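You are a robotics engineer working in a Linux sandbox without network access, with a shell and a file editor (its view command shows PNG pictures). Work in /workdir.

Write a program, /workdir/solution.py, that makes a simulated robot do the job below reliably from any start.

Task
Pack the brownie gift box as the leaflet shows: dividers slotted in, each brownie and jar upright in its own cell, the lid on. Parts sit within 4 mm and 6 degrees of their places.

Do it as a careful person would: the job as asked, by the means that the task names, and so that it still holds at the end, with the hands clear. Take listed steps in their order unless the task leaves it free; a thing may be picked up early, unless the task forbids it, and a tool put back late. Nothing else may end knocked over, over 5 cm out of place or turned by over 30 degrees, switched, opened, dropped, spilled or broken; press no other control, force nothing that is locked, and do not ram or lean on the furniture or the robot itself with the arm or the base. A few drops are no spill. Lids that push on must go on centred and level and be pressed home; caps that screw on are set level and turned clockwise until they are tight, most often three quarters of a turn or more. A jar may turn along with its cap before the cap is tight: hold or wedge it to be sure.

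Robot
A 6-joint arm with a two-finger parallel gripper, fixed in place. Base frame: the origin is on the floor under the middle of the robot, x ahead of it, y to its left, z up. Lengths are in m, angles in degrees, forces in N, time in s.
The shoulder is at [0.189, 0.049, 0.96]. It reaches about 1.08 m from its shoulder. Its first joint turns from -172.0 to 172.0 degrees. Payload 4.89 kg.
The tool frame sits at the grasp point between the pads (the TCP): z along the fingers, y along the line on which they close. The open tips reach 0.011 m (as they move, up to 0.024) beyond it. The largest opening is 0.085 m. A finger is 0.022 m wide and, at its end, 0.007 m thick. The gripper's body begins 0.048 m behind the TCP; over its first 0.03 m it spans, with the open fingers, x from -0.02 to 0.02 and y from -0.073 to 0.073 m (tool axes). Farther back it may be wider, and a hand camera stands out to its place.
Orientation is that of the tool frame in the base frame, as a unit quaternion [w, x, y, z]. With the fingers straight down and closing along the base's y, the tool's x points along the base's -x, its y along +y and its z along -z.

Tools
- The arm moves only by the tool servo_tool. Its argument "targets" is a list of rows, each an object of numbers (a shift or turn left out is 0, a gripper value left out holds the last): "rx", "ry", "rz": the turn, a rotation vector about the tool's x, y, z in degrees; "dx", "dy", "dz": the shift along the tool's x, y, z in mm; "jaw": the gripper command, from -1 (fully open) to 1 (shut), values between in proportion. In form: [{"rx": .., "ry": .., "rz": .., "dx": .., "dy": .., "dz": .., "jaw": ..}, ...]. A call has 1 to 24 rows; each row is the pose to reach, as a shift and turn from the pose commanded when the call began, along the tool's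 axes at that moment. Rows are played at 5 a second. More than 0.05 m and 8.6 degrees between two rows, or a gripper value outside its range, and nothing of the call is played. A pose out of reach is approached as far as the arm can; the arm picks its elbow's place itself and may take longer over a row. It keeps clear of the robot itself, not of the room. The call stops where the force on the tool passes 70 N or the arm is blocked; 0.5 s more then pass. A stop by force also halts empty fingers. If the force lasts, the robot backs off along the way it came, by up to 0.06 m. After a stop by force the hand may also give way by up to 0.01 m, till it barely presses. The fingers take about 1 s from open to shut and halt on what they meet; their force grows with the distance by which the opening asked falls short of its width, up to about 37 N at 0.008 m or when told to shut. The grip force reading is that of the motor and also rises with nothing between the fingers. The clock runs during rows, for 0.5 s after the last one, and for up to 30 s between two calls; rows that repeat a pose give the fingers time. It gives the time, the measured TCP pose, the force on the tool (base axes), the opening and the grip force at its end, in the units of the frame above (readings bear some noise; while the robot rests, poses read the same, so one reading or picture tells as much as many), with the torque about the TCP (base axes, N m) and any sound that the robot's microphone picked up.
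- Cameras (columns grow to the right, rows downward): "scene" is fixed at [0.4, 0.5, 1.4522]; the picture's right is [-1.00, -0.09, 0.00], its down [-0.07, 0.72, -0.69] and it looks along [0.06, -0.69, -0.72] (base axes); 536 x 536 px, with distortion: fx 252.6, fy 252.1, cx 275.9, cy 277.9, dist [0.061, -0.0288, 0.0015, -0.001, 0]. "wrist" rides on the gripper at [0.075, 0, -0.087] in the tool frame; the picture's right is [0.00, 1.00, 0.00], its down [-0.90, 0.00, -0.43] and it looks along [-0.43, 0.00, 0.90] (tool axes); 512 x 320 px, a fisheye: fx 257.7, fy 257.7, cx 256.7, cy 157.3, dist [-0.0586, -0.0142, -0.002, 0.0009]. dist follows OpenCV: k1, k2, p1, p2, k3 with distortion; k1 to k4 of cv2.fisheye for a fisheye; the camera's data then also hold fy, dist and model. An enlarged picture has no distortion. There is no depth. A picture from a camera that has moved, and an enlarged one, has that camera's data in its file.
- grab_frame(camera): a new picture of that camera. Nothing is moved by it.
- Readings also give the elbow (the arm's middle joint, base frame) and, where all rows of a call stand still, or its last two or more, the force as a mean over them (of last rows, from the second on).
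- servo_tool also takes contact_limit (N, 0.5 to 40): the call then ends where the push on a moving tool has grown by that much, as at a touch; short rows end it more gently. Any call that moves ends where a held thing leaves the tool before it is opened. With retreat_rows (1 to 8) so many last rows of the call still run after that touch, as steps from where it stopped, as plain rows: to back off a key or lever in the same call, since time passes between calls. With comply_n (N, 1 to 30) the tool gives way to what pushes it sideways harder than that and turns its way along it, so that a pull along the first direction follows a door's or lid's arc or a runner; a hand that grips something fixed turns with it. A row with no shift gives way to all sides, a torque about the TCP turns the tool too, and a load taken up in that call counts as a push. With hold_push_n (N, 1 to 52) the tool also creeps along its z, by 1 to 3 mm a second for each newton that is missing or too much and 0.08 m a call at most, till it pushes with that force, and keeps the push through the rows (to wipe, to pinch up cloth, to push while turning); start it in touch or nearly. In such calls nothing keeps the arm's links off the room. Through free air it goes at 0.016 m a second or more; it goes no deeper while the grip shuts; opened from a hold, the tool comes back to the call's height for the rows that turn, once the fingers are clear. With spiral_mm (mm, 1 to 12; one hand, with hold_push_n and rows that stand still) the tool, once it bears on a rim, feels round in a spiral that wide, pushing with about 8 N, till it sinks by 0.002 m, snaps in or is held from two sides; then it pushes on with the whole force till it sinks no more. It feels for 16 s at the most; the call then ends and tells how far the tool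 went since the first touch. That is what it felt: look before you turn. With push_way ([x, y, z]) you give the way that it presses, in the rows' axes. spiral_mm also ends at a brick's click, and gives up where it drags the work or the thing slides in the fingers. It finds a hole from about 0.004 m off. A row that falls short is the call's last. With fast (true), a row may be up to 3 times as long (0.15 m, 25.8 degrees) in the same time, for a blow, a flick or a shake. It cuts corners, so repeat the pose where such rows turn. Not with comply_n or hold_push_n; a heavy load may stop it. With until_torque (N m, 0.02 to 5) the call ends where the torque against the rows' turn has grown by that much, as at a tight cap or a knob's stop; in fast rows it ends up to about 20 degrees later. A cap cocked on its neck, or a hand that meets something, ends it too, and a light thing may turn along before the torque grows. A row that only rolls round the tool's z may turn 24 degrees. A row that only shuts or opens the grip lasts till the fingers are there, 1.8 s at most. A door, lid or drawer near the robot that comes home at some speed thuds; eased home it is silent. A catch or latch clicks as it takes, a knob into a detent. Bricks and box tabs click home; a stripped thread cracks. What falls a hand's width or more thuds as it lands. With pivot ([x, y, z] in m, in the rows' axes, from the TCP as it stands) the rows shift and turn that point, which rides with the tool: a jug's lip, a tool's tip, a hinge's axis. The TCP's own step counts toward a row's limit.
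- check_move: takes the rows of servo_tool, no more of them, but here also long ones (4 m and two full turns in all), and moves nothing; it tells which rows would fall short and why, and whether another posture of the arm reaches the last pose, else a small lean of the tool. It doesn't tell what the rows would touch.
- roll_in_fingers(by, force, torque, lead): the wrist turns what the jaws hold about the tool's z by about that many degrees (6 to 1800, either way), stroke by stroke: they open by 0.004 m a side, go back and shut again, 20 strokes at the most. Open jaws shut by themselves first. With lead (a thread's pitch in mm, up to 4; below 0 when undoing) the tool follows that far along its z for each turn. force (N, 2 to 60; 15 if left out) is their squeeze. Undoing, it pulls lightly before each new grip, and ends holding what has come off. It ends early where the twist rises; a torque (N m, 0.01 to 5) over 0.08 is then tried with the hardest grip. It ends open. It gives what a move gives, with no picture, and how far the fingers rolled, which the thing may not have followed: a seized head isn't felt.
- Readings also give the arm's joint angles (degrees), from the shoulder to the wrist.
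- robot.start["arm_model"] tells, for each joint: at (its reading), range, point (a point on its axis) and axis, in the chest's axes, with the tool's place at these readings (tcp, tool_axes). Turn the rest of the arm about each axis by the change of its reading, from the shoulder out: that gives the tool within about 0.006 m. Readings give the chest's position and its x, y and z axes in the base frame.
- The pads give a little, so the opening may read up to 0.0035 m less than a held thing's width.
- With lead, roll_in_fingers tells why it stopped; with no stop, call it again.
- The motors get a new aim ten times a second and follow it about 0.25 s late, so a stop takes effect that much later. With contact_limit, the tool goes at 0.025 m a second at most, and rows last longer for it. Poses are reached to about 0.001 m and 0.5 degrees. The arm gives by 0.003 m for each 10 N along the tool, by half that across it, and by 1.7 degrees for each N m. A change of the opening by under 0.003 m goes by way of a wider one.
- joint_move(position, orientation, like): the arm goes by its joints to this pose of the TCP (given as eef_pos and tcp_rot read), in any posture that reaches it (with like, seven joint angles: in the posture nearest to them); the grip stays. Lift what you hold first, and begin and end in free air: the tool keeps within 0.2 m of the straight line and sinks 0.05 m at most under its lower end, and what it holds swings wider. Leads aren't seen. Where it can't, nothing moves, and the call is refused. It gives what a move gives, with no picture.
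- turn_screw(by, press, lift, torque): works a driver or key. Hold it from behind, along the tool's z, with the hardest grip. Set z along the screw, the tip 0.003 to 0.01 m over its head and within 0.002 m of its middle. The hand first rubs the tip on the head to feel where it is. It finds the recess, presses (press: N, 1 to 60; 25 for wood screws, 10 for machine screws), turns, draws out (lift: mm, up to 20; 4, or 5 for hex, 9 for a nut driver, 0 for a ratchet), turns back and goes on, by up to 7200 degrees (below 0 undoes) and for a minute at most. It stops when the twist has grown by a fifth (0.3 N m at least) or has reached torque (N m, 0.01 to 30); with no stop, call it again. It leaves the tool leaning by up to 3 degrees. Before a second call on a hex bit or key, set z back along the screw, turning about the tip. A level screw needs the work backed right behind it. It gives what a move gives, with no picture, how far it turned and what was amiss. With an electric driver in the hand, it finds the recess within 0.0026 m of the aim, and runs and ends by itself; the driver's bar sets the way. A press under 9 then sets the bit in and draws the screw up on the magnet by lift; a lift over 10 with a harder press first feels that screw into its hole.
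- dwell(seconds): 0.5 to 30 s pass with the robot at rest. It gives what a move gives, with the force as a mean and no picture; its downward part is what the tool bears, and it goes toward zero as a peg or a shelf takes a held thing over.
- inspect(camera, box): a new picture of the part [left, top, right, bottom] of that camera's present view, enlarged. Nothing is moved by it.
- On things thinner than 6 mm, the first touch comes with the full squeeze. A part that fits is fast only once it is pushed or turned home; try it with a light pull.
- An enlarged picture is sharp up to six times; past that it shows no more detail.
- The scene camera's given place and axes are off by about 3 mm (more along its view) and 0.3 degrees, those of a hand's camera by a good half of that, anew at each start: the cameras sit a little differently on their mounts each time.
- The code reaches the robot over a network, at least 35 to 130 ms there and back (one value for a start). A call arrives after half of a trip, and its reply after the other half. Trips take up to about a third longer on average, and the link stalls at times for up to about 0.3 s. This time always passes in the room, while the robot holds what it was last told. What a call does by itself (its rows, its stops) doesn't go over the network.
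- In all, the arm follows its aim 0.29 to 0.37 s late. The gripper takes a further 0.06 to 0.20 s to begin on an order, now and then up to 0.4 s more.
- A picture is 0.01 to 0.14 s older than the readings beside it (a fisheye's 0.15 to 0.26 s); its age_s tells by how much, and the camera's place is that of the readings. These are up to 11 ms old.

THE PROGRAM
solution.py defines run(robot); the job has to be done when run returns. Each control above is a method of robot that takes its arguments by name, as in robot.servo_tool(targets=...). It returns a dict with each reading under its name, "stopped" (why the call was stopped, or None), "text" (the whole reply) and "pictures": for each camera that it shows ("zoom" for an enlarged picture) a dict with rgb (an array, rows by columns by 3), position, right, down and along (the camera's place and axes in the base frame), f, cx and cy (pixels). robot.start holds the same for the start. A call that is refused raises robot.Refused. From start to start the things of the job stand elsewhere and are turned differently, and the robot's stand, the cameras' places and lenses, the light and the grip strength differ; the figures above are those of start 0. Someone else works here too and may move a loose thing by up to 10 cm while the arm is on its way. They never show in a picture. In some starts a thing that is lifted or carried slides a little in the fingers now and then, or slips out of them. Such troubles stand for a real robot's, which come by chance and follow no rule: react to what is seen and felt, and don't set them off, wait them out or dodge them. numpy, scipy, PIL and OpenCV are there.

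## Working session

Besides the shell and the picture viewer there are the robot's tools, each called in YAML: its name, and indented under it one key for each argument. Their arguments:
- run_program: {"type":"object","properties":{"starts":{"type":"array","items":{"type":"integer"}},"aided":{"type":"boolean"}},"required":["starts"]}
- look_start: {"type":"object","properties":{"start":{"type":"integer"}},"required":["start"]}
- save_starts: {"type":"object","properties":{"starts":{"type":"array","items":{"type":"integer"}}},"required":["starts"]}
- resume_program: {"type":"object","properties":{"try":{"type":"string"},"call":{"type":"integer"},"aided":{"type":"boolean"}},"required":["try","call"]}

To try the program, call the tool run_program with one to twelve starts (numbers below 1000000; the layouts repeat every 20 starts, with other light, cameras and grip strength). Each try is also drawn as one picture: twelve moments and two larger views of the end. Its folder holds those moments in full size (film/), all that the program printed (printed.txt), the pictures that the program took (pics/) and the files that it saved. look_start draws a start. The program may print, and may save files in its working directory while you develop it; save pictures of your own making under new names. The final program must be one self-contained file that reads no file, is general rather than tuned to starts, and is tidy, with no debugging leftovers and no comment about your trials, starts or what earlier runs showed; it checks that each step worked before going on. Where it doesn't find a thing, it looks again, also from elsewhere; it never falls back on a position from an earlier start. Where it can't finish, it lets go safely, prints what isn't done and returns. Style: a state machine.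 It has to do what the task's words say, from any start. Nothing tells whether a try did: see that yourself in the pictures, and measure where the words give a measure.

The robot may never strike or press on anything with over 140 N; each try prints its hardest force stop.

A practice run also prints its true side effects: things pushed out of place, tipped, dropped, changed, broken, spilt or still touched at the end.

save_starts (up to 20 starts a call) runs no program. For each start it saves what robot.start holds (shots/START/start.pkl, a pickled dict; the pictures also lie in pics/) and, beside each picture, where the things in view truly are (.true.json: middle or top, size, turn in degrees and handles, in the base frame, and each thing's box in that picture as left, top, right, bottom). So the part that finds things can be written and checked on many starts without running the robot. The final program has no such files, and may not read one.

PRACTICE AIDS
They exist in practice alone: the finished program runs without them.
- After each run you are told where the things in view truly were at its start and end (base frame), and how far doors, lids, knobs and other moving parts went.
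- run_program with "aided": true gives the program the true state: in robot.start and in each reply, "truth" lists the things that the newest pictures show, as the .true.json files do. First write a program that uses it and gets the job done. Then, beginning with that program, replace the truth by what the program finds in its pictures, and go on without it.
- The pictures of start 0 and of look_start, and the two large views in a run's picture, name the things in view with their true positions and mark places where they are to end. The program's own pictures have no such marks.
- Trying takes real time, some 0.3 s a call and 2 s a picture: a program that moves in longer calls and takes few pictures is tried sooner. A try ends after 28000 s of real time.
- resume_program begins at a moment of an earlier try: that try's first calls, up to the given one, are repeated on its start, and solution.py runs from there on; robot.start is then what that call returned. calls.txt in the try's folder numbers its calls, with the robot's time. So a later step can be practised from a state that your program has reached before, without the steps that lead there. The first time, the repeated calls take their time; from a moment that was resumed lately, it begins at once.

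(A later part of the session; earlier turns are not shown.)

View /workdir/v/a.png

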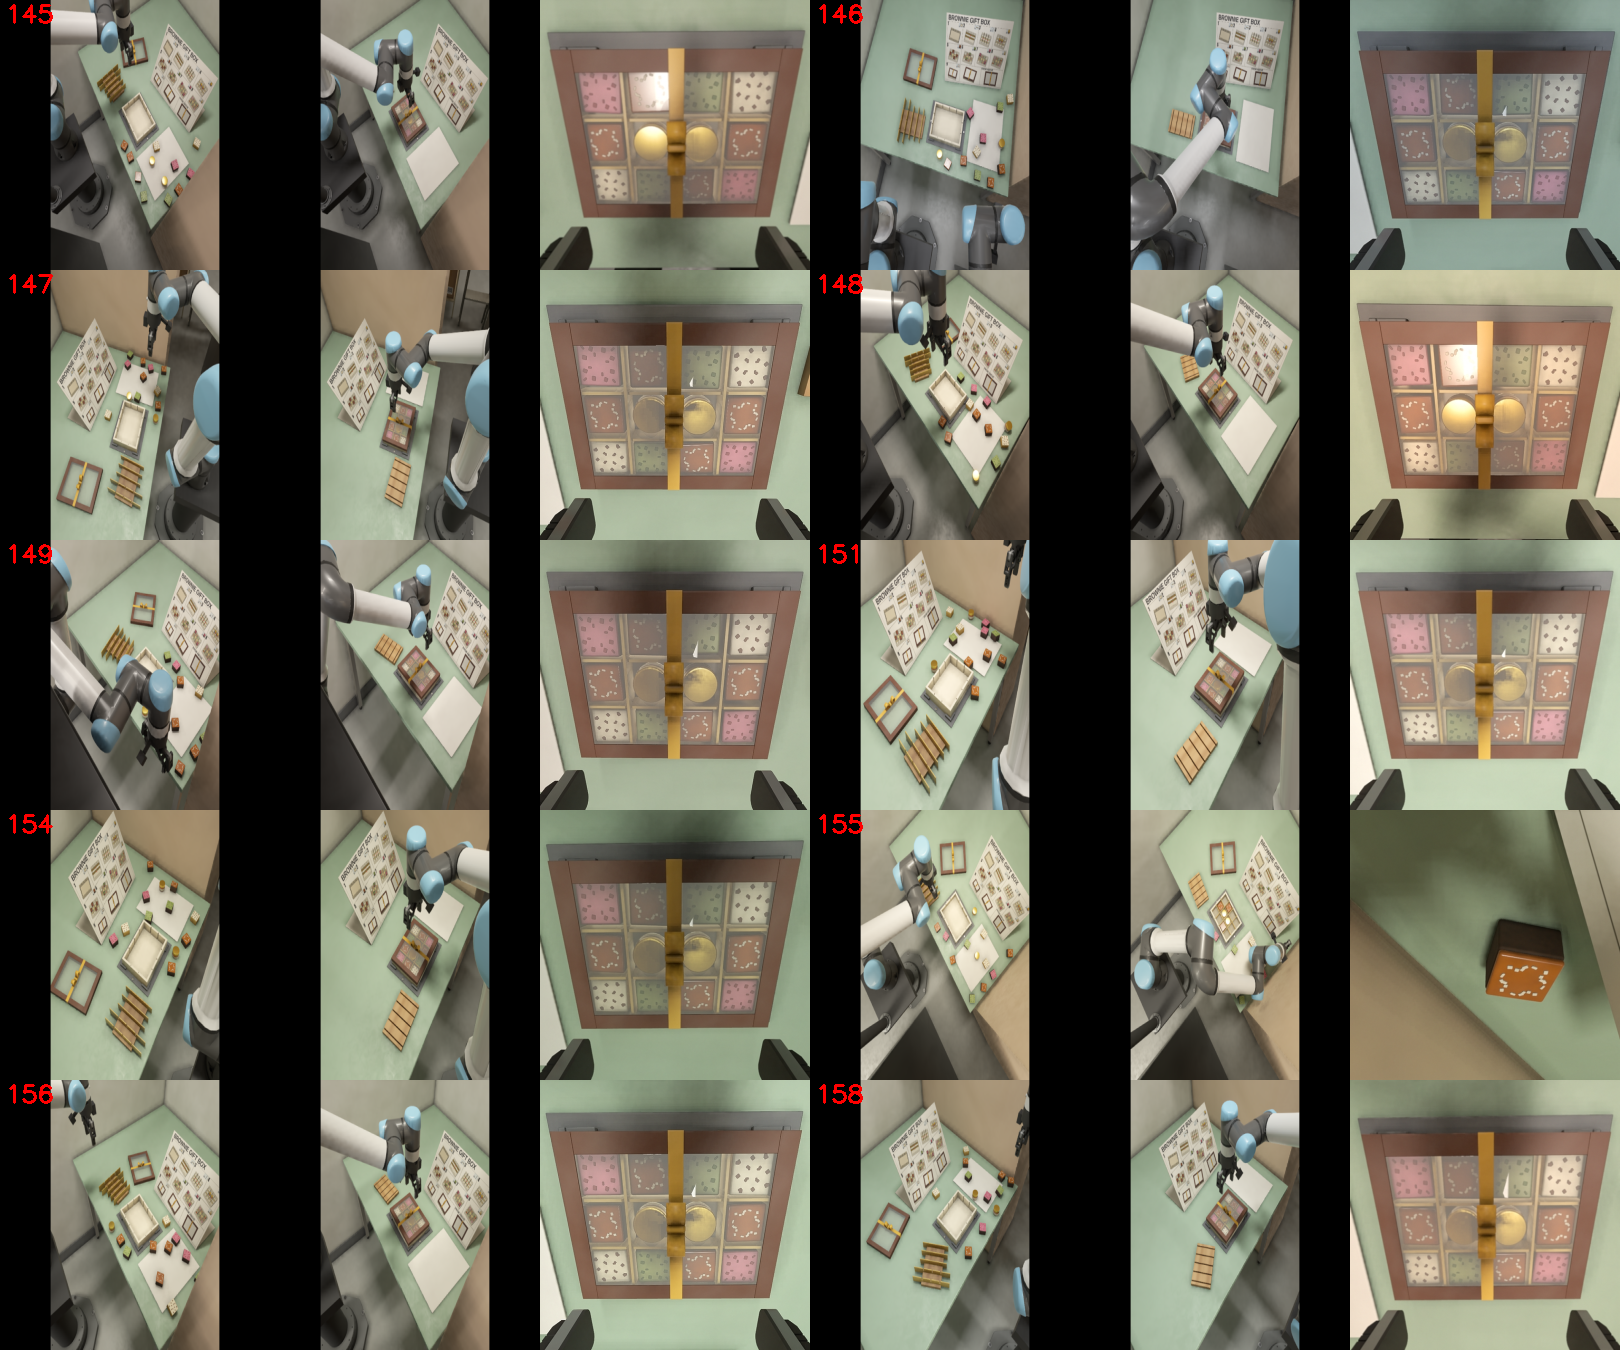

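```bash
cd /workdir && cat src/80_job.py
```

```text
# ---------------------------------------------------------------- the job

MOST_SETBACKS, MOST_STATES = 12, 200  # for one step
RELEASE_GAP, PULL = 10 * MM, 80 * MM
AWKWARD = 7  # the cost of a hold that is far from square
GIVE = 0.3 * MM  # by how much the arm gives for each newton along the tool
NAMES = {"long": "long divider", "short": "short divider", "toffee": "toffee brownie",
         "pistachio": "pistachio brownie", "raspberry": "raspberry brownie"}


class Packer(Bench):
    """The state machine. Each state does one thing, checks it and returns the next state.
    A state that fails raises Setback, which leads to the state in `fallback`."""

    def __init__(self, robot):
        super().__init__(robot)
        self.robot, self.steps = robot, packing_order()
        self.views = [View(robot.start["pictures"]["scene"]), self.arm.lens]
        self.fallback, self.setbacks, self.states, self.nudges = self.look_around, 0, 0, 0
        self.part = self.hold = self.seat_turn = self.last_seen = self.overview = None
        self.pressed = False

    def run(self, state):
        while state:
            self.states += 1
            if self.setbacks >= MOST_SETBACKS or self.states > MOST_STATES:
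                state = self.give_up
            DBG.tag = state.__name__; DBG.log(state.__name__, self.steps[0].kind if self.steps else '', f'#{DBG.ncall}'); DBG.snap(self, state.__name__)  # DBG
            try:
                state = state()
            except (Setback, self.robot.Refused) as setback:
                DBG.log('SETBACK', self.arm.reply['time'], state.__name__, self.steps[0].kind if self.steps else '', setback, str(self.arm.reply.get('stopped'))[:30], np.round(apply(inv(self.table), self.arm.tool[:3, 3]) * 1000) if self.box is not None else '')  # DBG
                self.setbacks += 1
                state = self.fallback

    @property
    def step(self):
        """The part that is due, at its place in the box."""
        return self.steps[0].at(self.box @ self.steps[0].pose)

    def cell_walls(self):
        return box_walls(self.box) + [part.blocks[0].moved(self.box) for part in self.done if isinstance(part, Divider)]

    # ---- getting to know the table

    def find_box(self):
        chart = Chart(shift(z=TABLE_HEIGHT + RIM_HEIGHT), (-0.3, 1), (-0.9, 0.9), 4 * MM)
        if not any(self.confirm_box(guess) for _, guess in find_box(self.views, chart, np.arange(-90, 90, 3.0), 2)):
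            raise Setback("the box is not in view")
        self.views = [self.arm.look()]
        self.white = find_white(self.views[0], self.table)
        self.map_fixtures(self.views, doubt=0.06)
        self.fallback = self.measure_box
        return self.measure_box

    def look_around(self):
        """Takes new pictures from high up, in another direction each time."""
        yaw = (0, -35, 35, -70)[self.setbacks % 4]
        self.box, foot = None, self.arm.kinematics.foot
        self.go(shift(*foot[:2], TABLE_HEIGHT + 0.38) @ turn(z=yaw) @ shift(x=0.42) @ FINGERS_DOWN, FULL_OPENING)
        self.views = [View(self.robot.grab_frame(camera="scene")["pictures"]["scene"]), self.arm.look()]
        return self.find_box

    def measure_box(self):
        """Measures the box from four sides, together with the camera's place on its mount."""
        views = []
        for yaw, slant, bearing in ((0, 3, 15), (90, 18, 18), (-90, 18, 18), (0, 30, 18)):
            self.go(sighting(self.box[:3, 3], 0.22 + 0.01 * self.setbacks, heading(self.box) + yaw, slant, bearing))
            views.append(self.arm.look(self.rim_corners(6 * MM)))
        fit = fit_box(views, self.box)
        DBG.log('      CAL', round(fit.support('rim'), 2), round(fit.support('slot'), 2), DBG.P(fit.pose), DBG.P(fit.correction))  # DBG
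        DBG.save('box', (fit.pose, fit.correction))  # DBG
        if fit.support() < 0.75 - 0.03 * self.setbacks:
            raise Setback("the box could not be measured")
        self.arm.correction = fit.correction
        self.set_box(fit.pose)
        self.fallback = self.survey
        return self.survey

    def survey(self):
        views = [view for spot in SURVEY_SPOTS for view in self.glance(spot, 0.2, 0.38, 10 * self.setbacks)]
        self.map_fixtures(views + self.views, doubt=0.01)
        self.map_rack(views)
        self.map_lid(views)
        self.map_sweets(views)
        self.map_strays(views)
        self.map_bare_table(views)
        DBG.log('      MAP', len(self.room.parts), [part.kind[:4] for part in self.room.parts])  # DBG
        self.fallback, self.setbacks = self.recover, 0
        return self.locate

    # ---- one part after the other

    def candidates(self):
        """The mapped parts that could be the one that is due; a toppled sweet comes last."""
        step, parts = self.step, self.mapped(self.step.kind)
        if not isinstance(step, Sweet):
            return parts[:1 + any(isinstance(part, Fallen) for part in parts)]
        return parts or [part for part in self.room.parts if isinstance(part, Toppled) and part.round == step.round]

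    def locate(self):
        """Hovers over the part that is due and measures it and its neighbours afresh."""
        candidates = self.candidates()
        if not candidates:
            return self.search
        plans = [(*plan, part) for part in candidates if (plan := self.room.plan_grasp(part))]
        cramped = type(candidates[0]) is Sweet and self.setbacks % 3 == 2 and all(plan[0] > AWKWARD for plan in plans)
        if not plans or cramped or isinstance(candidates[0], Fallen) and len(self.room.misses) > 2:
            self.part, self.last_seen = candidates[0], candidates[0].pose
            self.room.parts.remove(self.part)
            if cramped or isinstance(self.part, Fallen):
                return self.pull_out if cramped else self.push_out
            raise Setback("there is no room for the fingers")
        _, hold, part = min(plans, key=lambda plan: (not isinstance(plan[2], Fallen), plan[0]))
        self.last_seen = part.pose
        if isinstance(part, Fallen):
            self.room.parts.remove(part)
            self.part = self.measure_fallen(part)
        else:
            self.go(part.approach(part.pose @ hold.tool(), HOVER), max(hold.opening, 30 * MM))
            view = self.arm.look(part.bounds(0.05 if isinstance(part, Sweet) else 0.015))
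            self.part = self.remeasure(part, [view])
            self.map_sweets([view], sure=[self.part])
        if self.part is None:
            raise Setback("the part is not where it was")
        return self.locate if apart(part.pose, self.part.pose) > 10 * MM else self.grasp

    def scan_box(self):
        """Compares the box with how it looked after the last step, in case the sweet has dropped onto it."""
        self.room.parts = [part for part in self.room.parts if not isinstance(part, Lodged)]
        self.go(self.overview.tool, FULL_OPENING)
        self.part = find_lodged(self.overview, self.arm.look(self.rim_corners(35 * MM)), self.box, self.step.kind)
        if self.part is None:
            return self.search
        self.room.parts.append(self.part)
        return self.grasp

    def search(self):
        """Looks for the part that is due: where it was last seen, then all over the table."""
        step, looks = self.step, [(spot, 0.19, 0.34) for spot in SURVEY_SPOTS]
        if self.last_seen is not None:
            spot = (inv(self.table) @ self.last_seen)[:2, 3]
            looks = [(spot, 0.16, 0.3)] + sorted(looks, key=lambda look: np.linalg.norm(look[0] - spot))
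        views, needed = [], sum(other.kind == step.kind for other in self.steps)
        for look in looks:
            new = self.glance(*look, yaw=(0, 0, 40, -40)[self.setbacks % 4])
            views += new
            if new and isinstance(step, Divider):
                self.map_rack(views)
            elif new and isinstance(step, Lid):
                self.map_lid(new)
            self.map_sweets(new)
            if len(self.mapped(step.kind)) >= needed:
                return self.locate
        if views and isinstance(step, Divider):
            self.map_fallen(views, step.kind)
        if views:
            self.map_strays(views)
        if not self.candidates():
            raise Setback("the part is nowhere to be seen")
        return self.locate

    def grasp(self):
        plan = self.room.plan_grasp(self.part)
        if plan is None:
            raise Setback("there is no room for the fingers")
        self.hold = hold = plan[1]
        tool = self.part.pose @ hold.tool()
        if isinstance(self.part, (Fallen, Lodged)):
            self.go(self.part.approach(tool, HOVER), hold.opening)
        self.go(self.part.approach(tool, 25 * MM), hold.opening, skip=[self.part])
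        self.room.misses.append(tool)
        self.move(tool, contact_limit=6)
        if isinstance(self.part, Fallen):
            self.snug_up()
        self.arm.grip(self.part.squeeze(hold))
        if not self.holding():
            raise Setback("the fingers did not close on the part")
        self.room.parts.remove(self.part)
        self.hold, self.pressed = self.part.closed(hold), False
        self.part = self.part.at(tool @ inv(self.hold.tool()))
        x, _, z = (inv(self.arm.tool) @ tool)[:3, 3]
        self.load = self.part.at(shift(x, 0, z) @ inv(self.hold.tool()))
        self.racked = [slot for slot in self.racked if slot not in self.slots_of(self.part)]
        self.lift(20 * MM, HOVER)
        self.room.misses.pop()
        return self.carry

    def lift(self, *heights):
        self.move(*(shift(z=height) @ self.arm.aim for height in heights), step=25 * MM, rest=0)
        if not self.holding():
            raise Setback("the part did not come along")

    def snug_up(self):
        """Lowers the open fingers to whatever bears a flat divider, or raises its top as they close."""
        hold = self.hold
        if Fallen.flat(hold):
            deep = hold._replace(bite=(24 + 0.3 * abs(abs(hold.roll) - 90)) * MM)
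            self.arm.move(self.part.pose @ deep.tool(), step=2 * MM, contact_limit=3)
        else:
            raised = hold._replace(bite=16 * MM, pivot=Divider.height)
            self.arm.move(self.part.pose @ raised.tool(), step=4 * MM, opening=0.0)

    def holding(self):
        play = min((self.load or self.part).play, self.hold.width / 2)
        return abs(self.arm.opening - self.hold.width) < play and self.arm.reply["finger_force"] > 4

    def seat_tool(self, yaw):
        """The tool's pose with the load in its place, turned by `yaw`."""
        return self.step.pose @ turn(z=yaw) @ inv(self.load.pose)

    def over_seat(self, yaw, height):
        """The tool's pose with the load over its place and its foot this high above the rim."""
        return shift(z=height - self.steps[0].pose[2, 3] + self.load.height) @ self.seat_tool(yaw)

    def release_tool(self, yaw):
        """The tool's pose for letting go. The fingers do not fit into a cell and stop just above it."""
        tool = self.seat_tool(yaw)
        if not isinstance(self.step, Sweet):
            return tool
        hand = np.vstack([apply(inv(self.box) @ tool, hand_skin(self.hold.width + gap)) for gap in (0, RELEASE_GAP)])
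        hand = hand[(np.abs(hand[:, :2]) < BOX_HALF + 5 * MM).all(1)]
        tops = np.where((np.abs(hand[:, :2]) < BOX_INNER - 2 * MM).all(1), Divider.height - BOX_DEPTH, 0)
        return shift(z=max((tops - hand[:, 2]).max() + 1.2 * MM, 0)) @ tool

    def carry(self):
        if isinstance(self.load, Toppled):
            return self.set_aside
        if isinstance(self.load, Fallen):
            return self.lay_on_wall if Fallen.flat(self.hold) else self.level
        now, skin = swing_twist(self.arm.aim @ FINGERS_DOWN)[1], hand_skin(self.hold.opening)

        def merit(yaw):
            tool = self.release_tool(yaw)
            gap = min(self.room.clearance(t, skin, ["box", "jig"]) for t in (tool, self.over_seat(yaw, 25 * MM)))
            swing = abs(wrap(swing_twist(tool @ FINGERS_DOWN)[1] - now))
            return 3 * min(gap, 15 * MM) - (tool @ self.load.pose)[2, 3] - swing / 90 * MM

        self.seat_turn = max(self.step.turns, key=merit)
        inset = 25 * MM * isinstance(self.load, Divider)  # shows its end against the box's plain floor
        self.go(self.over_seat(self.seat_turn, 25 * MM) @ shift(-inset, inset / 2))
        return self.align

    def align(self):
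        """Measures how the part sits between the fingers."""
        part = self.load.at(self.arm.tool @ self.load.pose)
        view = self.arm.look(part.bounds(12 * MM))
        fit = part.fit_held(view)
        DBG.log('      held', round(fit.support(), 2), round(fit.support('end'), 2), DBG.P(inv(part.pose) @ fit.pose))  # DBG
        needed = 0.72 if isinstance(part, Sweet) and not part.round else 0.62  # a brownie has the clearest edges
        if fit.support() < needed or isinstance(part, Divider) and fit.support("end") < 0.5 or not self.holding():
            raise Setback("the part is not seen in the fingers")
        self.load = part.at(inv(view.tool) @ fit.pose)
        if isinstance(part, Divider):
            self.track_box(view, part.blocks)
        return self.set_aside if self.hold.roll else self.insert

    def insert(self):
        """Feels the part into its opening, then presses it home or lowers it as far as it goes."""
        yaw, press = self.seat_turn, self.step.press
        goal = self.release_tool(yaw)
        self.move(self.over_seat(yaw, 22 * MM), step=15 * MM)
        entered = (self.arm.move(self.over_seat(yaw, 4 * MM), step=5 * MM, contact_limit=5)
                   and self.arm.move(self.over_seat(yaw, -6 * MM), step=2 * MM, contact_limit=5))
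        if entered:
            self.arm.move(shift(z=-GIVE * 1.3 * press) @ goal, step=5 * MM, contact_limit=press or 5)
        short = self.arm.tool[2, 3] - goal[2, 3]
        DBG.log('      insert', entered, DBG.P(inv(self.step.pose @ turn(z=self.seat_turn)) @ self.arm.tool @ self.load.pose), round(short * 1000, 1), self.arm.force)  # DBG
        if not entered or short > self.step.slack or not self.holding():
            raise Setback("the part did not go in")
        self.pressed = abs(short) < 2.5 * MM
        return self.confirm if isinstance(self.load, Sweet) else self.release

    def confirm(self):
        """Makes sure that a sweet has not caught on an edge and swung round between the fingers."""
        part = self.load.at(self.arm.tool @ self.load.pose)
        view = self.arm.look(part.bounds(12 * MM))
        fit = Fit([view], part.outline, part.pose, (1.5, 1.5, 1.5, 2, 2, 2), (2, 1.2, 0.8), self.cell_walls())
        DBG.log('      confirm', round(fit.support(), 2), DBG.P(inv(part.pose) @ fit.pose))  # DBG
        if fit.support() < 0.55:
            raise Setback("the part has turned in the fingers")
        return self.release

    def release(self):
        self.arm.grip(self.hold.width + RELEASE_GAP)
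        self.load, self.last_seen = None, self.step.pose
        self.move(shift(z=40 * MM) @ self.arm.aim, rest=0)
        return self.check

    def check(self):
        """Looks into the box, from several sides if need be; the step is done if the part sits right."""
        now = swing_twist(self.arm.aim @ FINGERS_DOWN)[1]
        yaws = sorted(heading(self.box) + np.arange(-90, 181, 90), key=lambda yaw: abs(wrap(yaw - now)))
        if not any(self.see_seated(yaws[attempt:], slant) for attempt, slant in enumerate((0, 10, 20))):
            raise Setback("the part is not in its place")
        error = inv(self.step.pose) @ self.part.pose
        if isinstance(self.part, Sweet):
            if self.nudges < 4 and abs(heading(error)) > 3.5:
                return self.square
            if self.nudges < 6 and np.linalg.norm(error[:3, 3]) > 2.8 * MM:
                return self.centre
        elif not self.pressed or error[2, 3] > 3 * MM and self.nudges < 2:
            return self.tamp
        if np.linalg.norm(error[:3, 3]) > 4 * MM or abs(heading(error)) > 6:
            raise Setback("the part sits askew")
        self.done.append(self.steps.pop(0))
        self.setbacks = self.states = self.nudges = 0
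        self.last_seen, self.overview, self.room.misses = None, None, []
        if not self.steps:
            return self.finish
        return self.record_box if isinstance(self.step, Sweet) else self.locate

    def record_box(self):
        """Takes a picture of the whole box, against which a dropped sweet will show."""
        self.overview = self.look_at(self.rim_corners(35 * MM), 0.29, [heading(self.box)], (5, 15, 25))
        return self.locate

    def see_seated(self, yaws, slant):
        """Measures the box and the part that is due in it; tells whether that part is there."""
        if isinstance(self.step, Sweet):
            view = self.look_at(self.step.bounds(8 * MM), 0.22, yaws, (slant, slant + 10))
            self.track_box(self.arm.look(self.rim_corners(8 * MM)))
            fit = self.step.fit_seated(view, self.cell_walls())
            seated = sweet_kind([view], fit.pose, self.step.round, self.white, ()) == self.step.kind
        else:
            view = self.look_at(self.rim_corners(8 * MM), 0.25, yaws, (slant + 14, 30))
            if isinstance(self.step, Divider):
                self.track_box(view)
            fit = self.step.fit_seated(view, ())
            seated = isinstance(self.step, Lid) or golden([view], self.step.at(fit.pose).top(), self.white) > 0.5
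        step = self.step  # DBG
        DBG.seat(f'{self.arm.reply["time"]:.0f}', step.kind[:4], f'{fit.support("top", "seam"):.1f}', *np.round((inv(step.pose) @ fit.pose)[:2, 3] * 1000, 1), round(heading(inv(step.pose) @ fit.pose)), '' if seated else 'UNNAMED')  # DBG
        self.part = self.step.at(fit.pose)
        return seated and fit.support("top", "seam") > 0.5

    def facing(self):
        """The number of quarter turns of the part that line it up with the hand, as a turn."""
        yaw = swing_twist(self.arm.aim @ FINGERS_DOWN)[1] - heading(self.step.pose)
        return turn(z=90 * round(yaw / 90))

    def point_at(self, spot):
        """Brings the shut fingers to just above a spot; returns the pose at which they touch it."""
        touch = spot @ shift(z=tip_reach(0)) @ FINGERS_DOWN
        self.nudges += 1
        self.go(shift(z=25 * MM) @ touch, 0.0)
        return touch

    def tamp(self):
        """Presses a divider or the lid home with the finger tips and checks its height by touch."""
        step = self.step
        touch = self.point_at(step.pose @ self.facing() @ shift(z=Lid.bow[2] * isinstance(step, Lid)))
        self.arm.move(shift(z=-GIVE * 1.3 * step.press) @ touch, step=5 * MM, contact_limit=step.press)
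        proud = self.arm.tool[2, 3] - touch[2, 3]
        DBG.say('TAMP', round(proud * 1000, 1), end='; ')  # DBG
        self.move(shift(z=40 * MM) @ self.arm.aim, step=20 * MM, rest=0)
        self.pressed = abs(proud) < 3 * MM
        if not self.pressed:
            self.room.parts.insert(0, step.at(shift(z=proud) @ step.pose))
            raise Setback("the part does not go home")
        return self.check

    def centre(self):
        """Draws a sweet to the middle of its cell."""
        return self.drag(np.eye(4), np.eye(4))

    def square(self):
        """Draws a turned brownie by its trailing side into a corner of its cell, whose walls square it."""
        side = np.sign(heading(inv(self.step.pose) @ self.part.pose))
        return self.drag(shift(-3 * MM, 11 * MM * side), shift(6 * MM, 4 * MM * side))

    def drag(self, spot, goal):
        """Moves a sweet to `goal` in its cell with a light touch of the shut fingers on a spot of its top."""
        now, wanted = self.part.pose @ self.facing(), self.step.pose @ self.facing() @ goal
        self.arm.move(shift(z=1.5 * MM) @ self.point_at(now @ spot), step=6 * MM, contact_limit=3)
        self.arm.follow([self.arm.aim] * 6, hold_push_n=4)
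        self.arm.move(wanted @ inv(now) @ self.arm.aim, step=MM, hold_push_n=4)
        self.move(shift(z=40 * MM) @ self.arm.aim, step=20 * MM, rest=0)
        return self.check

    # ---- setbacks and the end

    def recover(self):
        if self.load and self.holding():
            if isinstance(self.load, Sweet) and self.setbacks % 2 == 0:
                return self.set_aside
            return self.put_back if self.setbacks == 5 else self.lift_out
        dropped, self.load = self.load, None
        if self.arm.opening < FULL_OPENING - 5 * MM and self.hold:
            self.arm.grip(max(self.hold.opening, self.arm.opening))
        if dropped:
            self.last_seen = self.arm.tool
        self.rise()
        if self.last_seen is None:
            return self.locate
        if isinstance(self.step, Sweet):
            sunk = not dropped and isinstance(self.part, Lodged) and apart(self.part.pose, self.step.pose) < 25 * MM
            if sunk or self.overview and apart(self.last_seen, self.box) < 0.3:
                return self.check if sunk else self.scan_box
        elif dropped and apart(self.last_seen, self.step.pose) < 0.08:
            return self.check
        return self.search

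    def rise(self):
        self.arm.move(shift(z=max(self.room.hub[2, 3] - 0.03 - self.arm.aim[2, 3], 0)) @ self.arm.aim, step=20 * MM)

    def lift_out(self):
        self.rise()
        return self.level if type(self.load) is Divider else self.carry

    def level(self):
        """Stands a divider on the box's near wall and takes a new grip, in case it has slid."""
        wall = self.box @ shift(-(BOX_HALF[0] + BOX_INNER[0]) / 2, 0, Divider.height) @ turn(z=90)
        now = swing_twist(self.arm.aim @ FINGERS_DOWN)[1]
        self.hold = self.hold._replace(bite=18 * MM)
        upright = inv(self.hold.tool())
        tool = min((wall @ turn(z=yaw) @ inv(upright) for yaw in self.load.turns),
                   key=lambda tool: abs(wrap(swing_twist(tool @ FINGERS_DOWN)[1] - now)))
        self.go(shift(z=30 * MM) @ tool)
        self.arm.move(tool, step=4 * MM, contact_limit=15)  # firmly enough to turn it level between the pads
        self.arm.grip(self.hold.width + 3.5 * MM)
        self.move(tool, step=4 * MM, contact_limit=8)
        self.arm.grip(0)
        self.load = Divider(self.load.kind, shift(z=self.arm.tool[2, 3] - tool[2, 3]) @ upright)
        self.lift(25 * MM)
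        return self.carry

    def push_out(self):
        """Pushes a dropped divider that the fingers get no hold of into the open, by one of its ends."""
        part, blocks = self.part, self.room.blocks(skip=["table"])
        points, pushes = part.blocks[0].skin(0.01), []
        least = [min(block.distance(points).min(), 10 * MM) - 3 * MM for block in blocks]
        for (aside, dip), end, depth, yaw in itertools.product(
                ((0, 4), (0, 0), (0.7, 4), (-0.7, 4)), (1, -1), (17, 5, 30), (90, -90, 0, 180)):
            step = apply(turn(z=heading(part.pose)), (-end * 10 * MM, 0, 0))
            spot = apply(part.pose, (end * part.half[0], 0, -depth * MM)) - 1.7 * step + aside * np.cross(UP, step)
            tool = shift(*spot + (tip_reach(0) - dip * MM) * UP) @ turn(z=heading(part.pose) + yaw) @ FINGERS_DOWN
            free = (self.room.clearance(shift(*way) @ tool, hand_skin(0), ["table"]) > 0.5 * MM
                    and np.greater([block.distance(points + way).min() for block in blocks], least).all()
                    and apply(inv(self.table), points.mean(0) + way)[0] > TABLE_SPAN[0][0] + 0.04
                    for way in np.outer(range(11), step))
            if all(travel(tool, miss) > 3 * MM for miss in self.room.misses):
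                pushes.append((sum(itertools.takewhile(bool, free)) - 1, tool, step))
        DBG.log('      push', *[push[0] for push in pushes])  # DBG
        for count, tool, step in sorted(pushes, key=lambda push: -push[0]):
            if count > 3 and self.room.reachable(tool):
                break
        else:
            raise Setback("there is no room for the fingers")
        self.go(shift(z=HOVER) @ tool, 0.0)
        if not self.arm.move(tool, step=5 * MM, contact_limit=3):
            self.arm.move(shift(z=MM) @ self.arm.aim)
        self.arm.move(shift(*count * step) @ self.arm.aim, step=5 * MM, contact_limit=6)
        pushed = (self.arm.tool - tool)[:3, 3] * (1, 1, 0) - 0.8 * step
        self.rise()
        self.room.misses = self.room.misses + [tool] if np.linalg.norm(pushed) < 15 * MM else []
        self.setbacks += 1
        self.measure_fallen(part.at(shift(*pushed) @ part.pose))
        return self.locate

    def pull_out(self):
        """Draws a sweet out of a spot that is too tight for a hold, with the shut fingers pressing on its top."""
        top, skin, blocks = self.part.pose[:3, 3], hand_skin(0), self.room.blocks(skip=["table"])
        ways = [apply(turn(z=heading(self.table) + yaw), (-PULL, 0, 0)) for yaw in range(-90, 91, 15)]
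        ways = [way for way in ways if apply(inv(self.table), top + way)[0] > TABLE_SPAN[0][0] + 0.04] or ways[:1]
        way = max(ways, key=lambda way: sum(min(block.distance(top + share * way) for block in blocks)
                                            for share in (0.3, 0.6, 1)))
        pulls = []
        for slant, yaw, spin in itertools.product(range(20, 61, 10), range(-40, 41, 10), range(0, 360, 15)):
            tool = turn(z=heading(self.table) + yaw) @ turn(y=180 - slant) @ turn(z=spin) @ shift(z=-tip_reach(0))
            tool = shift(*top - apply(tool, skin)[:, 2].min() * UP) @ tool
            gap = min(self.room.clearance(shift(*offset) @ tool, skin) for offset in (0 * way, 15 * MM * UP, way))
            pulls.append((min(gap, Room.ENOUGH), tool))
        for gap, tool in sorted(pulls, key=lambda pull: -pull[0]):
            if gap > MM and self.room.reachable(shift(*way) @ tool, tool):
                break
        else:
            raise Setback("there is no room for the fingers")
        DBG.log('      pull', round(gap * 1000, 1), DBG.P(tool), way)  # DBG
        self.go(shift(*way + 15 * MM * UP) @ tool, 0.0)
        self.move(shift(z=15 * MM) @ tool, step=15 * MM)
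        self.arm.move(shift(z=-3 * MM) @ tool, step=4 * MM, contact_limit=3)
        self.arm.move(shift(*way) @ self.arm.aim, step=4 * MM, hold_push_n=4, push_way=(-tool[2, :3]).tolist())
        self.rise()
        self.last_seen, self.setbacks = shift(*way) @ self.last_seen, self.setbacks + 1
        return self.search

    def lay_on_wall(self):
        """Lays a flat divider on a wall of the box with its top edge standing out, for a finger to get under."""
        face = UP * np.sign((self.arm.tool @ self.load.pose)[2, 1])
        for slide, (out, along) in itertools.product((0, 15 * MM, -15 * MM), SIDES[::-1]):
            edge = out * (*BOX_HALF + 13 * MM, 0) + along * slide + UP * self.load.half[1]
            part = self.load.at(self.box @ pose(np.column_stack([np.cross(face, out), face, out]), edge))
            tool, plan = part.pose @ inv(self.load.pose), self.room.plan_grasp(part)
            if plan and not Fallen.flat(plan[1]) and self.room.reachable(shift(z=HOVER) @ tool, tool) \
                    and self.room.clearance(tool, self.skin(self.hold.opening), ["box"]) > 5 * MM:
                self.part = part
                return self.put_back
        raise Setback("there is no room to turn the divider up")

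    def set_aside(self):
        """Sets a sweet down in the open, as near to upright as the hold allows, to be taken anew."""
        tip = 90 * np.sign(self.hold.tilt) * np.ceil((abs(self.hold.tilt) - 55) / 90)
        attitudes = [turn(z=heading(self.table) + yaw) @ turn(y=tip) @ turn(z=-self.hold.yaw)
                     for yaw in (90, -90, 45, -45, 135, -135, 0, 180)]
        tools = [self.load.resting(spot, attitude) @ inv(self.load.pose)
                 for spot in self.free_spots()[:40:4] for attitude in attitudes]
        tool = self.room.roomiest(tools, hand_skin(self.hold.opening), ["table"])
        self.part = (Toppled if tip else Sweet)(self.load.kind, tool @ self.load.pose)
        return self.put_back

    def put_back(self):
        """Sets the part down at its place on the table."""
        tool = self.part.pose @ inv(self.load.pose)
        self.rise()
        self.go(shift(z=HOVER) @ tool)
        self.arm.move(shift(z=-3 * MM) @ tool, step=5 * MM, contact_limit=3)
        if self.arm.tool[2, 3] > tool[2, 3] + 14 * MM and self.setbacks < MOST_SETBACKS:
            self.bare = self.bare[np.linalg.norm(self.bare - self.part.pose[:3, 3], axis=1) > 0.08]
            raise Setback("something is in the way")
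        self.arm.grip(self.hold.opening)
        self.load, self.last_seen = None, self.part.pose
        self.rise()
        if type(self.part) is Sweet and self.setbacks:  # it may not have been upright in the fingers
            return self.search
        self.room.parts.insert(0, self.part)
        return self.locate

    def give_up(self):
        try:
            if self.load and self.holding():
                self.put_back()
            self.load = None
            self.arm.grip(max(self.arm.opening, self.hold.opening if self.hold else 0))
            self.rise()
        except (Setback, self.robot.Refused):
            print("The hand could not be brought clear.")
        print("Not done:", ", ".join(NAMES.get(step.kind, step.kind) for step in self.steps))

    def finish(self):
        print("The box is packed and its lid is on.")


def run(robot):
    DBG.save('start', robot.start); robot = DBG.Count(robot)  # DBG
    packer = Packer(robot)
    packer.run(packer.find_box)
```

```bash
cd /workdir && cat src/70_bench.py src/55_room.py
```

```text
# ---------------------------------------------------------------- the work bench

TABLE_SPAN = ((-0.22, 0.52), (-0.52, 0.6))
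SURVEY_SPOTS = [(-0.06, 0), (-0.06, -0.27), (0.17, -0.27), (0.17, 0), (0.24, 0.3), (-0.02, 0.28)]


class Setback(Exception):
    """A step did not work out."""


class NoWay(Setback):
    """The hand has no clear way to a pose and has not moved."""


class Bench:
    """What is known of the table and the things on it, and the ways to look at them."""

    def __init__(self, robot):
        self.arm = Arm(robot)
        self.room = Room(self.arm)
        self.box = self.table = self.white = self.rack = self.bare = None
        self.racked = list(RACK_PLACES)
        self.load, self.done = None, []

    def skin(self, opening):
        """Points on the hand and on the part that it carries."""
        blocks = self.load.blocks if self.load else []
        return np.vstack([hand_skin(round(opening, 3)), *(block.skin(0.015) for block in blocks)])

    def move(self, *goals, **options):
        if not self.arm.move(*goals, **options):
            raise Setback("a move was cut short")

    def go(self, goal, opening=None, skip=()):
        """Takes the hand to `goal` on a clear route."""
        gap, route = self.room.route(self.arm.aim, goal, self.skin(max(self.arm.opening, opening or 0)), skip)
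        DBG.log('      route', round(gap * 1000), route and len(route))  # DBG
        if route is None:
            raise NoWay("there is no clear way to move")
        self.move(*route, step=45 * MM if gap > 12 * MM else 20 * MM, opening=opening)

    def look_at(self, points, distance, yaws=(), slants=(20, 30, 40, 50)):
        """A picture of these points, taken along one of the given headings if there is room."""
        target = points.mean(0)
        outward = np.degrees(np.arctan2(*(target - self.arm.kinematics.foot)[1::-1]))
        yaws = [*yaws, outward, outward + 30, outward - 30]
        tools = [sighting(target, distance, yaw, slant, 14) for slant in slants for yaw in yaws]
        self.go(self.room.roomiest(tools, self.skin(FULL_OPENING)), FULL_OPENING)
        return self.arm.look(points)

    def glance(self, spot, radius, distance, yaw):
        """A picture of this part of the table, in a list; none if the hand cannot get there."""
        points = apply(self.table, corners([radius, radius, 0]) + (*spot, 0))
        try:
            return [self.look_at(points, distance, [heading(self.table) + yaw])]
        except NoWay:
            return []

    def rim_corners(self, margin):
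        return apply(self.box, corners([*BOX_HALF + margin, 0]))

    def chart(self, height, step):
        return Chart(self.table @ shift(z=height), *TABLE_SPAN, step)

    def screens(self):
        """The fixtures that can hide a part."""
        return self.room.blocks(skip=["table", "walls", "jig", *self.room.parts])

    def set_box(self, box):
        self.box, self.table = box, box @ shift(z=-RIM_HEIGHT)
        self.room.hub = box @ shift(-0.04, 0, 0.1)
        self.room.fixtures.update(
            table=[Block.between((-0.22, -1, -0.04), (1, 1, 0), self.table)],
            jig=[Block.between((*-BOX_HALF - margin, 0), (*BOX_HALF + margin, height), self.table)
                 for margin, height in ((10 * MM, 16 * MM), (22 * MM, 5 * MM))],
            box=[Block.between((*-BOX_HALF, -RIM_HEIGHT), (*BOX_HALF, 0), box)])

    def confirm_box(self, guess):
        """Looks at a supposed place of the box from above; tells whether the box is there."""
        if guess[:3, 0] @ (guess[:3, 3] - self.arm.kinematics.foot) < 0:
            guess = guess @ turn(z=180)
        self.go(sighting(apply(guess, (0.04, -0.03, 0)), 0.42, heading(guess), 22, 18), FULL_OPENING)
        view = self.arm.look(apply(guess, corners([*BOX_HALF + 0.03, 0])))
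        (_, place), = find_box([view], Chart(guess, (-0.15, 0.15), (-0.17, 0.17), 2 * MM), np.arange(-9, 9.1, 1.5))
        fit = Fit([view], box_outline(False), place, (5, 5, 3, 0.01, 0.01, 2), (4, 3, 1.5))
        DBG.log('      box', round(fit.support(), 2), DBG.P(fit.pose))  # DBG
        if fit.support() > 0.5:
            self.set_box(fit.pose)
        return self.box is not None

    def track_box(self, view, blocks=()):
        """Follows the small shifts of the box in its jig."""
        fit = Fit([view], box_outline(False), self.box, (3, 3, 0.01, 0.01, 0.01, 0.5), (3, 1.5, 1, 0.7), blocks)
        DBG.log('      track', round(fit.support(), 2), DBG.P(inv(self.box) @ fit.pose))  # DBG
        if fit.support() > 0.5:
            self.set_box(fit.pose)

    def map_fixtures(self, views, doubt):
        """Enters the walls and the leaflet, whose ends may be out by `doubt`."""
        self.room.fixtures["walls"] = find_side_walls(views, self.table, self.white)
        leaflet = find_leaflet(views, self.table, self.white)
        if leaflet is None:
            raise Setback("the leaflet is not in view")
        half = LEAFLET_WIDTH / 2 + doubt
        self.room.fixtures["leaflet"] = [
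            Block.between((0, -half, 0), (0.01, half, LEAFLET_HEIGHT), leaflet @ turn(y=LEAFLET_LEAN)),
            Block.between((0.06, -half, 0), (0.15, half, 0.09), leaflet)]

    def map_rack(self, views):
        """Enters the rack and the dividers that have not been taken from it."""
        if not self.racked:
            return
        chart, yaws, doubt = self.chart(RACK_TOP, 2 * MM), np.arange(-180, 180, 2.0), 0
        if self.rack is not None:
            chart, yaws = Chart(self.rack, (-0.26, 0.26), (-0.26, 0.26), 2 * MM), np.arange(-30, 31, 2.0)
            doubt = np.interp(np.linalg.norm(chart.local, axis=-1), (0.005, 0.02, 0.11, 0.12), (0, 0.2, 0.2, 2))
        others = [block for part in self.room.parts + self.packed() if not self.slots_of(part) for block in part.blocks]
        rack = find_rack(views, chart, yaws, self.white, self.room.fixtures["box"], others, self.racked, doubt)
        if rack is not None:
            self.room.parts = [part for part in self.room.parts if not self.slots_of(part)]
            self.room.parts += [Divider(kind, rack @ shift(y=y)) for kind, y in self.racked]
            self.rack, self.room.fixtures["rack"] = rack, [
                Block.between((*-RACK_HALF, -RACK_TOP), (*RACK_HALF, RACK_HEIGHT - RACK_TOP), rack)]

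    def slots_of(self, part):
        """The entries of `racked` that this part stands for."""
        return [(kind, y) for kind, y in self.racked if kind == part.kind and self.rack is not None
                and type(part) is Divider and apart(self.rack @ shift(y=y), part.pose) < 17 * MM]

    def remeasure(self, part, views):
        """Replaces a mapped part by what these views show of it; returns it, or None if it is gone."""
        self.room.parts.remove(part)
        blocks = self.screens() + [block for other in self.room.parts for block in other.blocks]
        fit = part.fit_standing(views, blocks)
        DBG.log('      remeasure', part.kind, round(fit.support("top", "seam"), 2), round(fit.support("side", "end"), 2), DBG.P(inv(part.pose) @ fit.pose), 'z', round(fit.pose[2, 3] - part.height - .74, 4), 'lean', round(lean(fit.pose), 1))  # DBG
        if not part.shown_by(fit, views, self.white) or self.taken(part.at(fit.pose)):
            return None
        self.room.parts.append(part.at(fit.pose))
        return self.room.parts[-1]

    def map_sweets(self, views, sure=()):
        """Checks the mapped parts that these views show, other than the sure ones, and enters new sweets."""
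        for part in list(self.room.parts):
            showing = [view for view in views if view.sees(part.top(), self.screens()).mean() > 0.85
                       and unit(view.eye - part.pose[:3, 3])[2] > 0.5]
            if showing and part not in sure and not isinstance(part, Divider):
                self.remeasure(part, showing)
        self.room.parts += find_sweets(views, self.chart(0.034, 1.5 * MM), self.white, self.screens(), self.room.parts)

    def map_lid(self, views):
        if not self.mapped("lid"):
            charts = [self.chart(Lid.height + share * RIM_HEIGHT, 3 * MM) for share in (0, 0.5, 1)]
            self.room.parts += find_lid(views, charts, self.screens())

    def map_strays(self, views):
        """Takes a closer look at whatever these views show on the table that the map lacks."""
        for place in find_strays(views, self.chart(0, 3 * MM), self.white, self.room.blocks(skip=["table"])):
            closer = []
            for yaw in (45, -45):
                if all(block.distance(place[:3, 3]) > 10 * MM for part in self.room.parts for block in part.blocks):
                    closer += self.glance((inv(self.table) @ place)[:2, 3], 0.07, 0.26, yaw)
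                    self.map_sweets(closer)
            if len(closer) == 2:
                self.map_toppled(closer, place)

    def map_toppled(self, views, place):
        blocks = self.screens() + [block for part in self.room.parts for block in part.blocks]
        fits = {part: part.fit_unknown(views, blocks) for part in (Toppled("jar", place), Toppled("brownie", place))}
        part = max(fits, key=lambda part: fits[part].evidence())
        DBG.log('      toppled', [(q.kind, round(f.support(), 2), round(f.evidence()), round(lean(f.pose))) for q, f in fits.items()], DBG.P(fits[part].pose))  # DBG
        if fits[part].evidence() > 15 and not self.taken(part.at(fits[part].pose)):
            self.room.parts.append(part.at(fits[part].pose))

    def gold_maps(self, views):
        """The gold in these views that no known thing accounts for."""
        known = [block for part in (*self.room.parts, *self.packed()) for block in part.blocks]
        return [GoldMap(view, self.white, known + self.room.fixtures["leaflet"]) for view in views]

    def map_fallen(self, views, kind):
        """Enters a divider that these views show anywhere, up to the height of one standing on the box."""
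        charts = [self.chart(height * MM, 3 * MM) for height in range(2, 65, 15)]
        guess = find_fallen(self.gold_maps(views), charts, kind)
        if guess:
            self.measure_fallen(guess)

    def measure_fallen(self, guess):
        """Measures a dropped divider from three sides; enters and returns it if it is there."""
        spot = (inv(self.table) @ guess.blocks[0].frame)[:2, 3]
        views = [view for yaw in (70, 0, -70) for view in self.glance(spot, 0.12, 0.3, yaw)]
        if len(views) < 2:
            return None
        fit = guess.fit_anyhow(self.gold_maps(views), self.room.fixtures["leaflet"])
        DBG.log('      anyhow', [v.n for v in views], round(fit.support("side"), 2), round(fit.support("end"), 2), round(fit.support("notch"), 2), DBG.P(fit.pose), 'lean', round(lean(fit.pose)))  # DBG
        if fit.support("side") < 0.4 or fit.support("end") < 0.3:
            return None
        sunk = max(self.table[2, 3] - guess.at(fit.pose).bounds()[:, 2].min(), 0)
        self.room.parts.insert(0, guess.at(shift(z=sunk) @ fit.pose))
        return self.room.parts[0]

    def packed(self):
        return [part.at(self.box @ part.pose) for part in self.done]

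    def taken(self, part):
        """Whether a mapped part already fills the place of this one; a fallen divider may lean on it."""
        return any(other.blocks[0].distance(part.blocks[0].frame[:3, 3]) < 12 * MM
                   for other in self.room.parts if not isinstance(other, Fallen))

    def map_bare_table(self, views):
        """Notes the places around the box where there is plain table to stand a sweet on."""
        chart = Chart(self.table, (-0.22, 0.3), (-0.45, 0.45), 5 * MM)
        plain = cv2.blur(bare_table(views, chart, self.white), (15, 15), borderType=cv2.BORDER_CONSTANT) > 0.9
        self.bare = chart.points[::3, ::3][plain[::3, ::3]]

    def free_spots(self):
        """The plain places on the table, those with the most room around them first."""
        gaps = np.min([block.distance(self.bare + 0.04 * UP) for block in self.room.blocks(skip=["table"])], 0)
        return self.bare[np.argsort(0.1 * np.linalg.norm(self.bare - self.box[:3, 3], axis=1) - gaps.clip(0, 0.1))]

    def mapped(self, kind):
        return [part for part in self.room.parts if part.kind == kind and not isinstance(part, Toppled)]


HOVER = 70 * MM


def sighting(target, distance, yaw, slant, bearing):
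    """The tool pose from which the camera sees `target` at `slant` from the vertical, along the
    heading `yaw`, and at `bearing` from the fingers' direction."""
    ray = np.array([-np.sin(np.radians(bearing)), 0, np.cos(np.radians(bearing))])
    return (shift(*target) @ turn(z=yaw) @ FINGERS_DOWN @ turn(y=bearing - slant)
            @ shift(*-(CAMERA_MOUNT[:3, 3] + distance * ray)))


class Room:
    """What the hand and the arm must keep clear of: fixtures, as blocks by name, and loose parts."""

    AMPLE, ENOUGH = 30 * MM, 20 * MM

    def __init__(self, arm):
        self.arm, self.fixtures, self.parts = arm, {}, []
        self.misses = []  # tool poses at which the fingers got no hold
        self.hub = shift(*arm.tool[:3, 3])

    def blocks(self, skip=()):
        things = [*self.fixtures.items(), *((part, part.blocks) for part in self.parts)]
        return [block for thing, own in things if thing not in skip for block in own]

    def gaps(self, tool, skin, blocks, slack):
        """The gap to each block at this pose, up to AMPLE; -1 if a joint has less than `slack` left."""
        solved = self.arm.kinematics.solve(tool)
        if solved is None or self.arm.kinematics.slack(solved[0]) < slack:
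            return np.full(len(blocks) + 1, -1.0)
        _, centres, radii = solved
        points = apply(tool, skin)
        middle = points.mean(0)
        spheres = np.vstack([middle, centres])
        radii = np.append(np.linalg.norm(points - middle, axis=1).max(), radii)
        gaps = [self.AMPLE]
        for block in blocks:
            rough = block.distance(spheres) - radii
            if rough[0] < self.AMPLE:
                rough[0] = block.distance(points).min()
            gaps.append(min(rough.min(), self.AMPLE))
        return np.array(gaps)

    def clearance(self, tool, skin, skip=()):
        return self.gaps(tool, skin, self.blocks(skip), 12).min()

    def exits(self, tool):
        """Ways from a pose into the open: up, back toward the robot, or to the hub above the box."""
        x, y, z = (inv(self.hub) @ tool)[:3, 3]
        upright = turn(z=swing_twist(tool @ FINGERS_DOWN)[1]) @ FINGERS_DOWN
        ways = [[tool]]
        for height in (0, 0.1):
            up, back = (pose(tool[:3, :3], apply(self.hub, (depth, y, max(z, height)))) for depth in (x, min(x, 0)))
            hub = shift(*apply(self.hub, (0, 0, height))) @ upright
            level = pose(tool[:3, :3], apply(self.hub, (min(x, 0), y, z)))
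            ways += [[tool, up], [tool, back], [tool, up, back], [tool, hub], [tool, up, hub], [tool, level]]
        return ways

    def route(self, start, goal, skin, skip=()):
        """The shortest route that keeps well clear, or else the clearest, as (gap, waypoints).
        A block that is near at either end may stay as near for a little of the way."""
        blocks, legs = self.blocks(skip), {}
        ends = [(tool, self.gaps(tool, skin, blocks, -9).clip(-0.03)) for tool in (start, goal)]

        def leg_gap(a, b, least):
            gap = self.ENOUGH
            for tool in self.arm.line(a, b, 20 * MM):
                gaps = self.gaps(tool, skin, blocks, 3)
                excused = np.minimum(*(near - 2 * MM + 0.15 * travel(tool, end) for end, near in ends))
                gap = gaps[gaps < excused].min(initial=gap)
                if gap <= least:
                    break
            return gap

        routes = [out + home[::-1] for out in self.exits(start) for home in self.exits(goal)]
        best = (3 * MM, None)
        for route in sorted(routes, key=lambda route: sum(travel(a, b) + 0.01 for a, b in zip(route, route[1:]))):
            gap = self.ENOUGH
            for a, b in zip(route, route[1:]):
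                key = a.tobytes() + b.tobytes()
                if gap > best[0] and key not in legs:
                    legs[key] = leg_gap(a, b, best[0])
                gap = min(gap, legs.get(key, gap))
            if gap > best[0] and self.arm.reaches(*route[1:]):
                best = (gap, route[1:])
            if best[0] >= self.ENOUGH:
                break
        return best

    def reachable(self, *tools):
        upright = turn(z=swing_twist(tools[0] @ FINGERS_DOWN)[1]) @ FINGERS_DOWN
        return self.arm.reaches(shift(*self.hub[:3, 3]) @ upright, *tools)

    def roomiest(self, tools, skin, skip=()):
        """The first of these poses that has room to spare, or else the one with the most."""
        best_gap, best = 0, tools[0]
        for tool in tools:
            gap = self.clearance(tool, skin, skip)
            if gap > best_gap and self.reachable(tool):
                best_gap, best = gap, tool
            if best_gap >= self.ENOUGH:
                break
        return best

    def plan_grasp(self, part):
        """The most upright hold on a part that leaves room, as (cost, hold); None if there is none."""
        now = swing_twist(self.arm.aim @ FINGERS_DOWN)[1] - heading(part.pose)
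        best_gap, best, reachable = 0, None, {}
        for cost, hold in sorted((hold.cost + abs(wrap(hold.yaw - now)) / 200, hold) for hold in part.holds()):
            tool, skin, way = part.pose @ hold.tool(), hand_skin(hold.opening), (hold.yaw, hold.tilt, hold.roll)
            gap = self.clearance(tool, skin, [part]) if reachable.get(way, lean(tool) > 122) else 0
            if any(travel(tool, miss) < 15 * MM for miss in self.misses):
                gap = min(gap, 0.1 * MM)
            if gap > best_gap and all(block.distance(apply(tool, skin)).min() > MM for block in part.blocks):
                gap = min(gap, self.clearance(part.approach(tool, HOVER), skin, [part]))
                if gap > best_gap:
                    reachable[way] = self.reachable(part.approach(tool, HOVER), tool)
                    best_gap, best = (gap + 0.2 * MM, (cost, hold)) if reachable[way] else (best_gap, best)
            if best and best_gap > 6 * MM - cost * 0.3 * MM:
                break
        DBG.log('      plan', part.kind, round(best_gap * 1000, 1), best and tuple(round(float(v), 3) for v in best[1]))  # DBG
        return best
```

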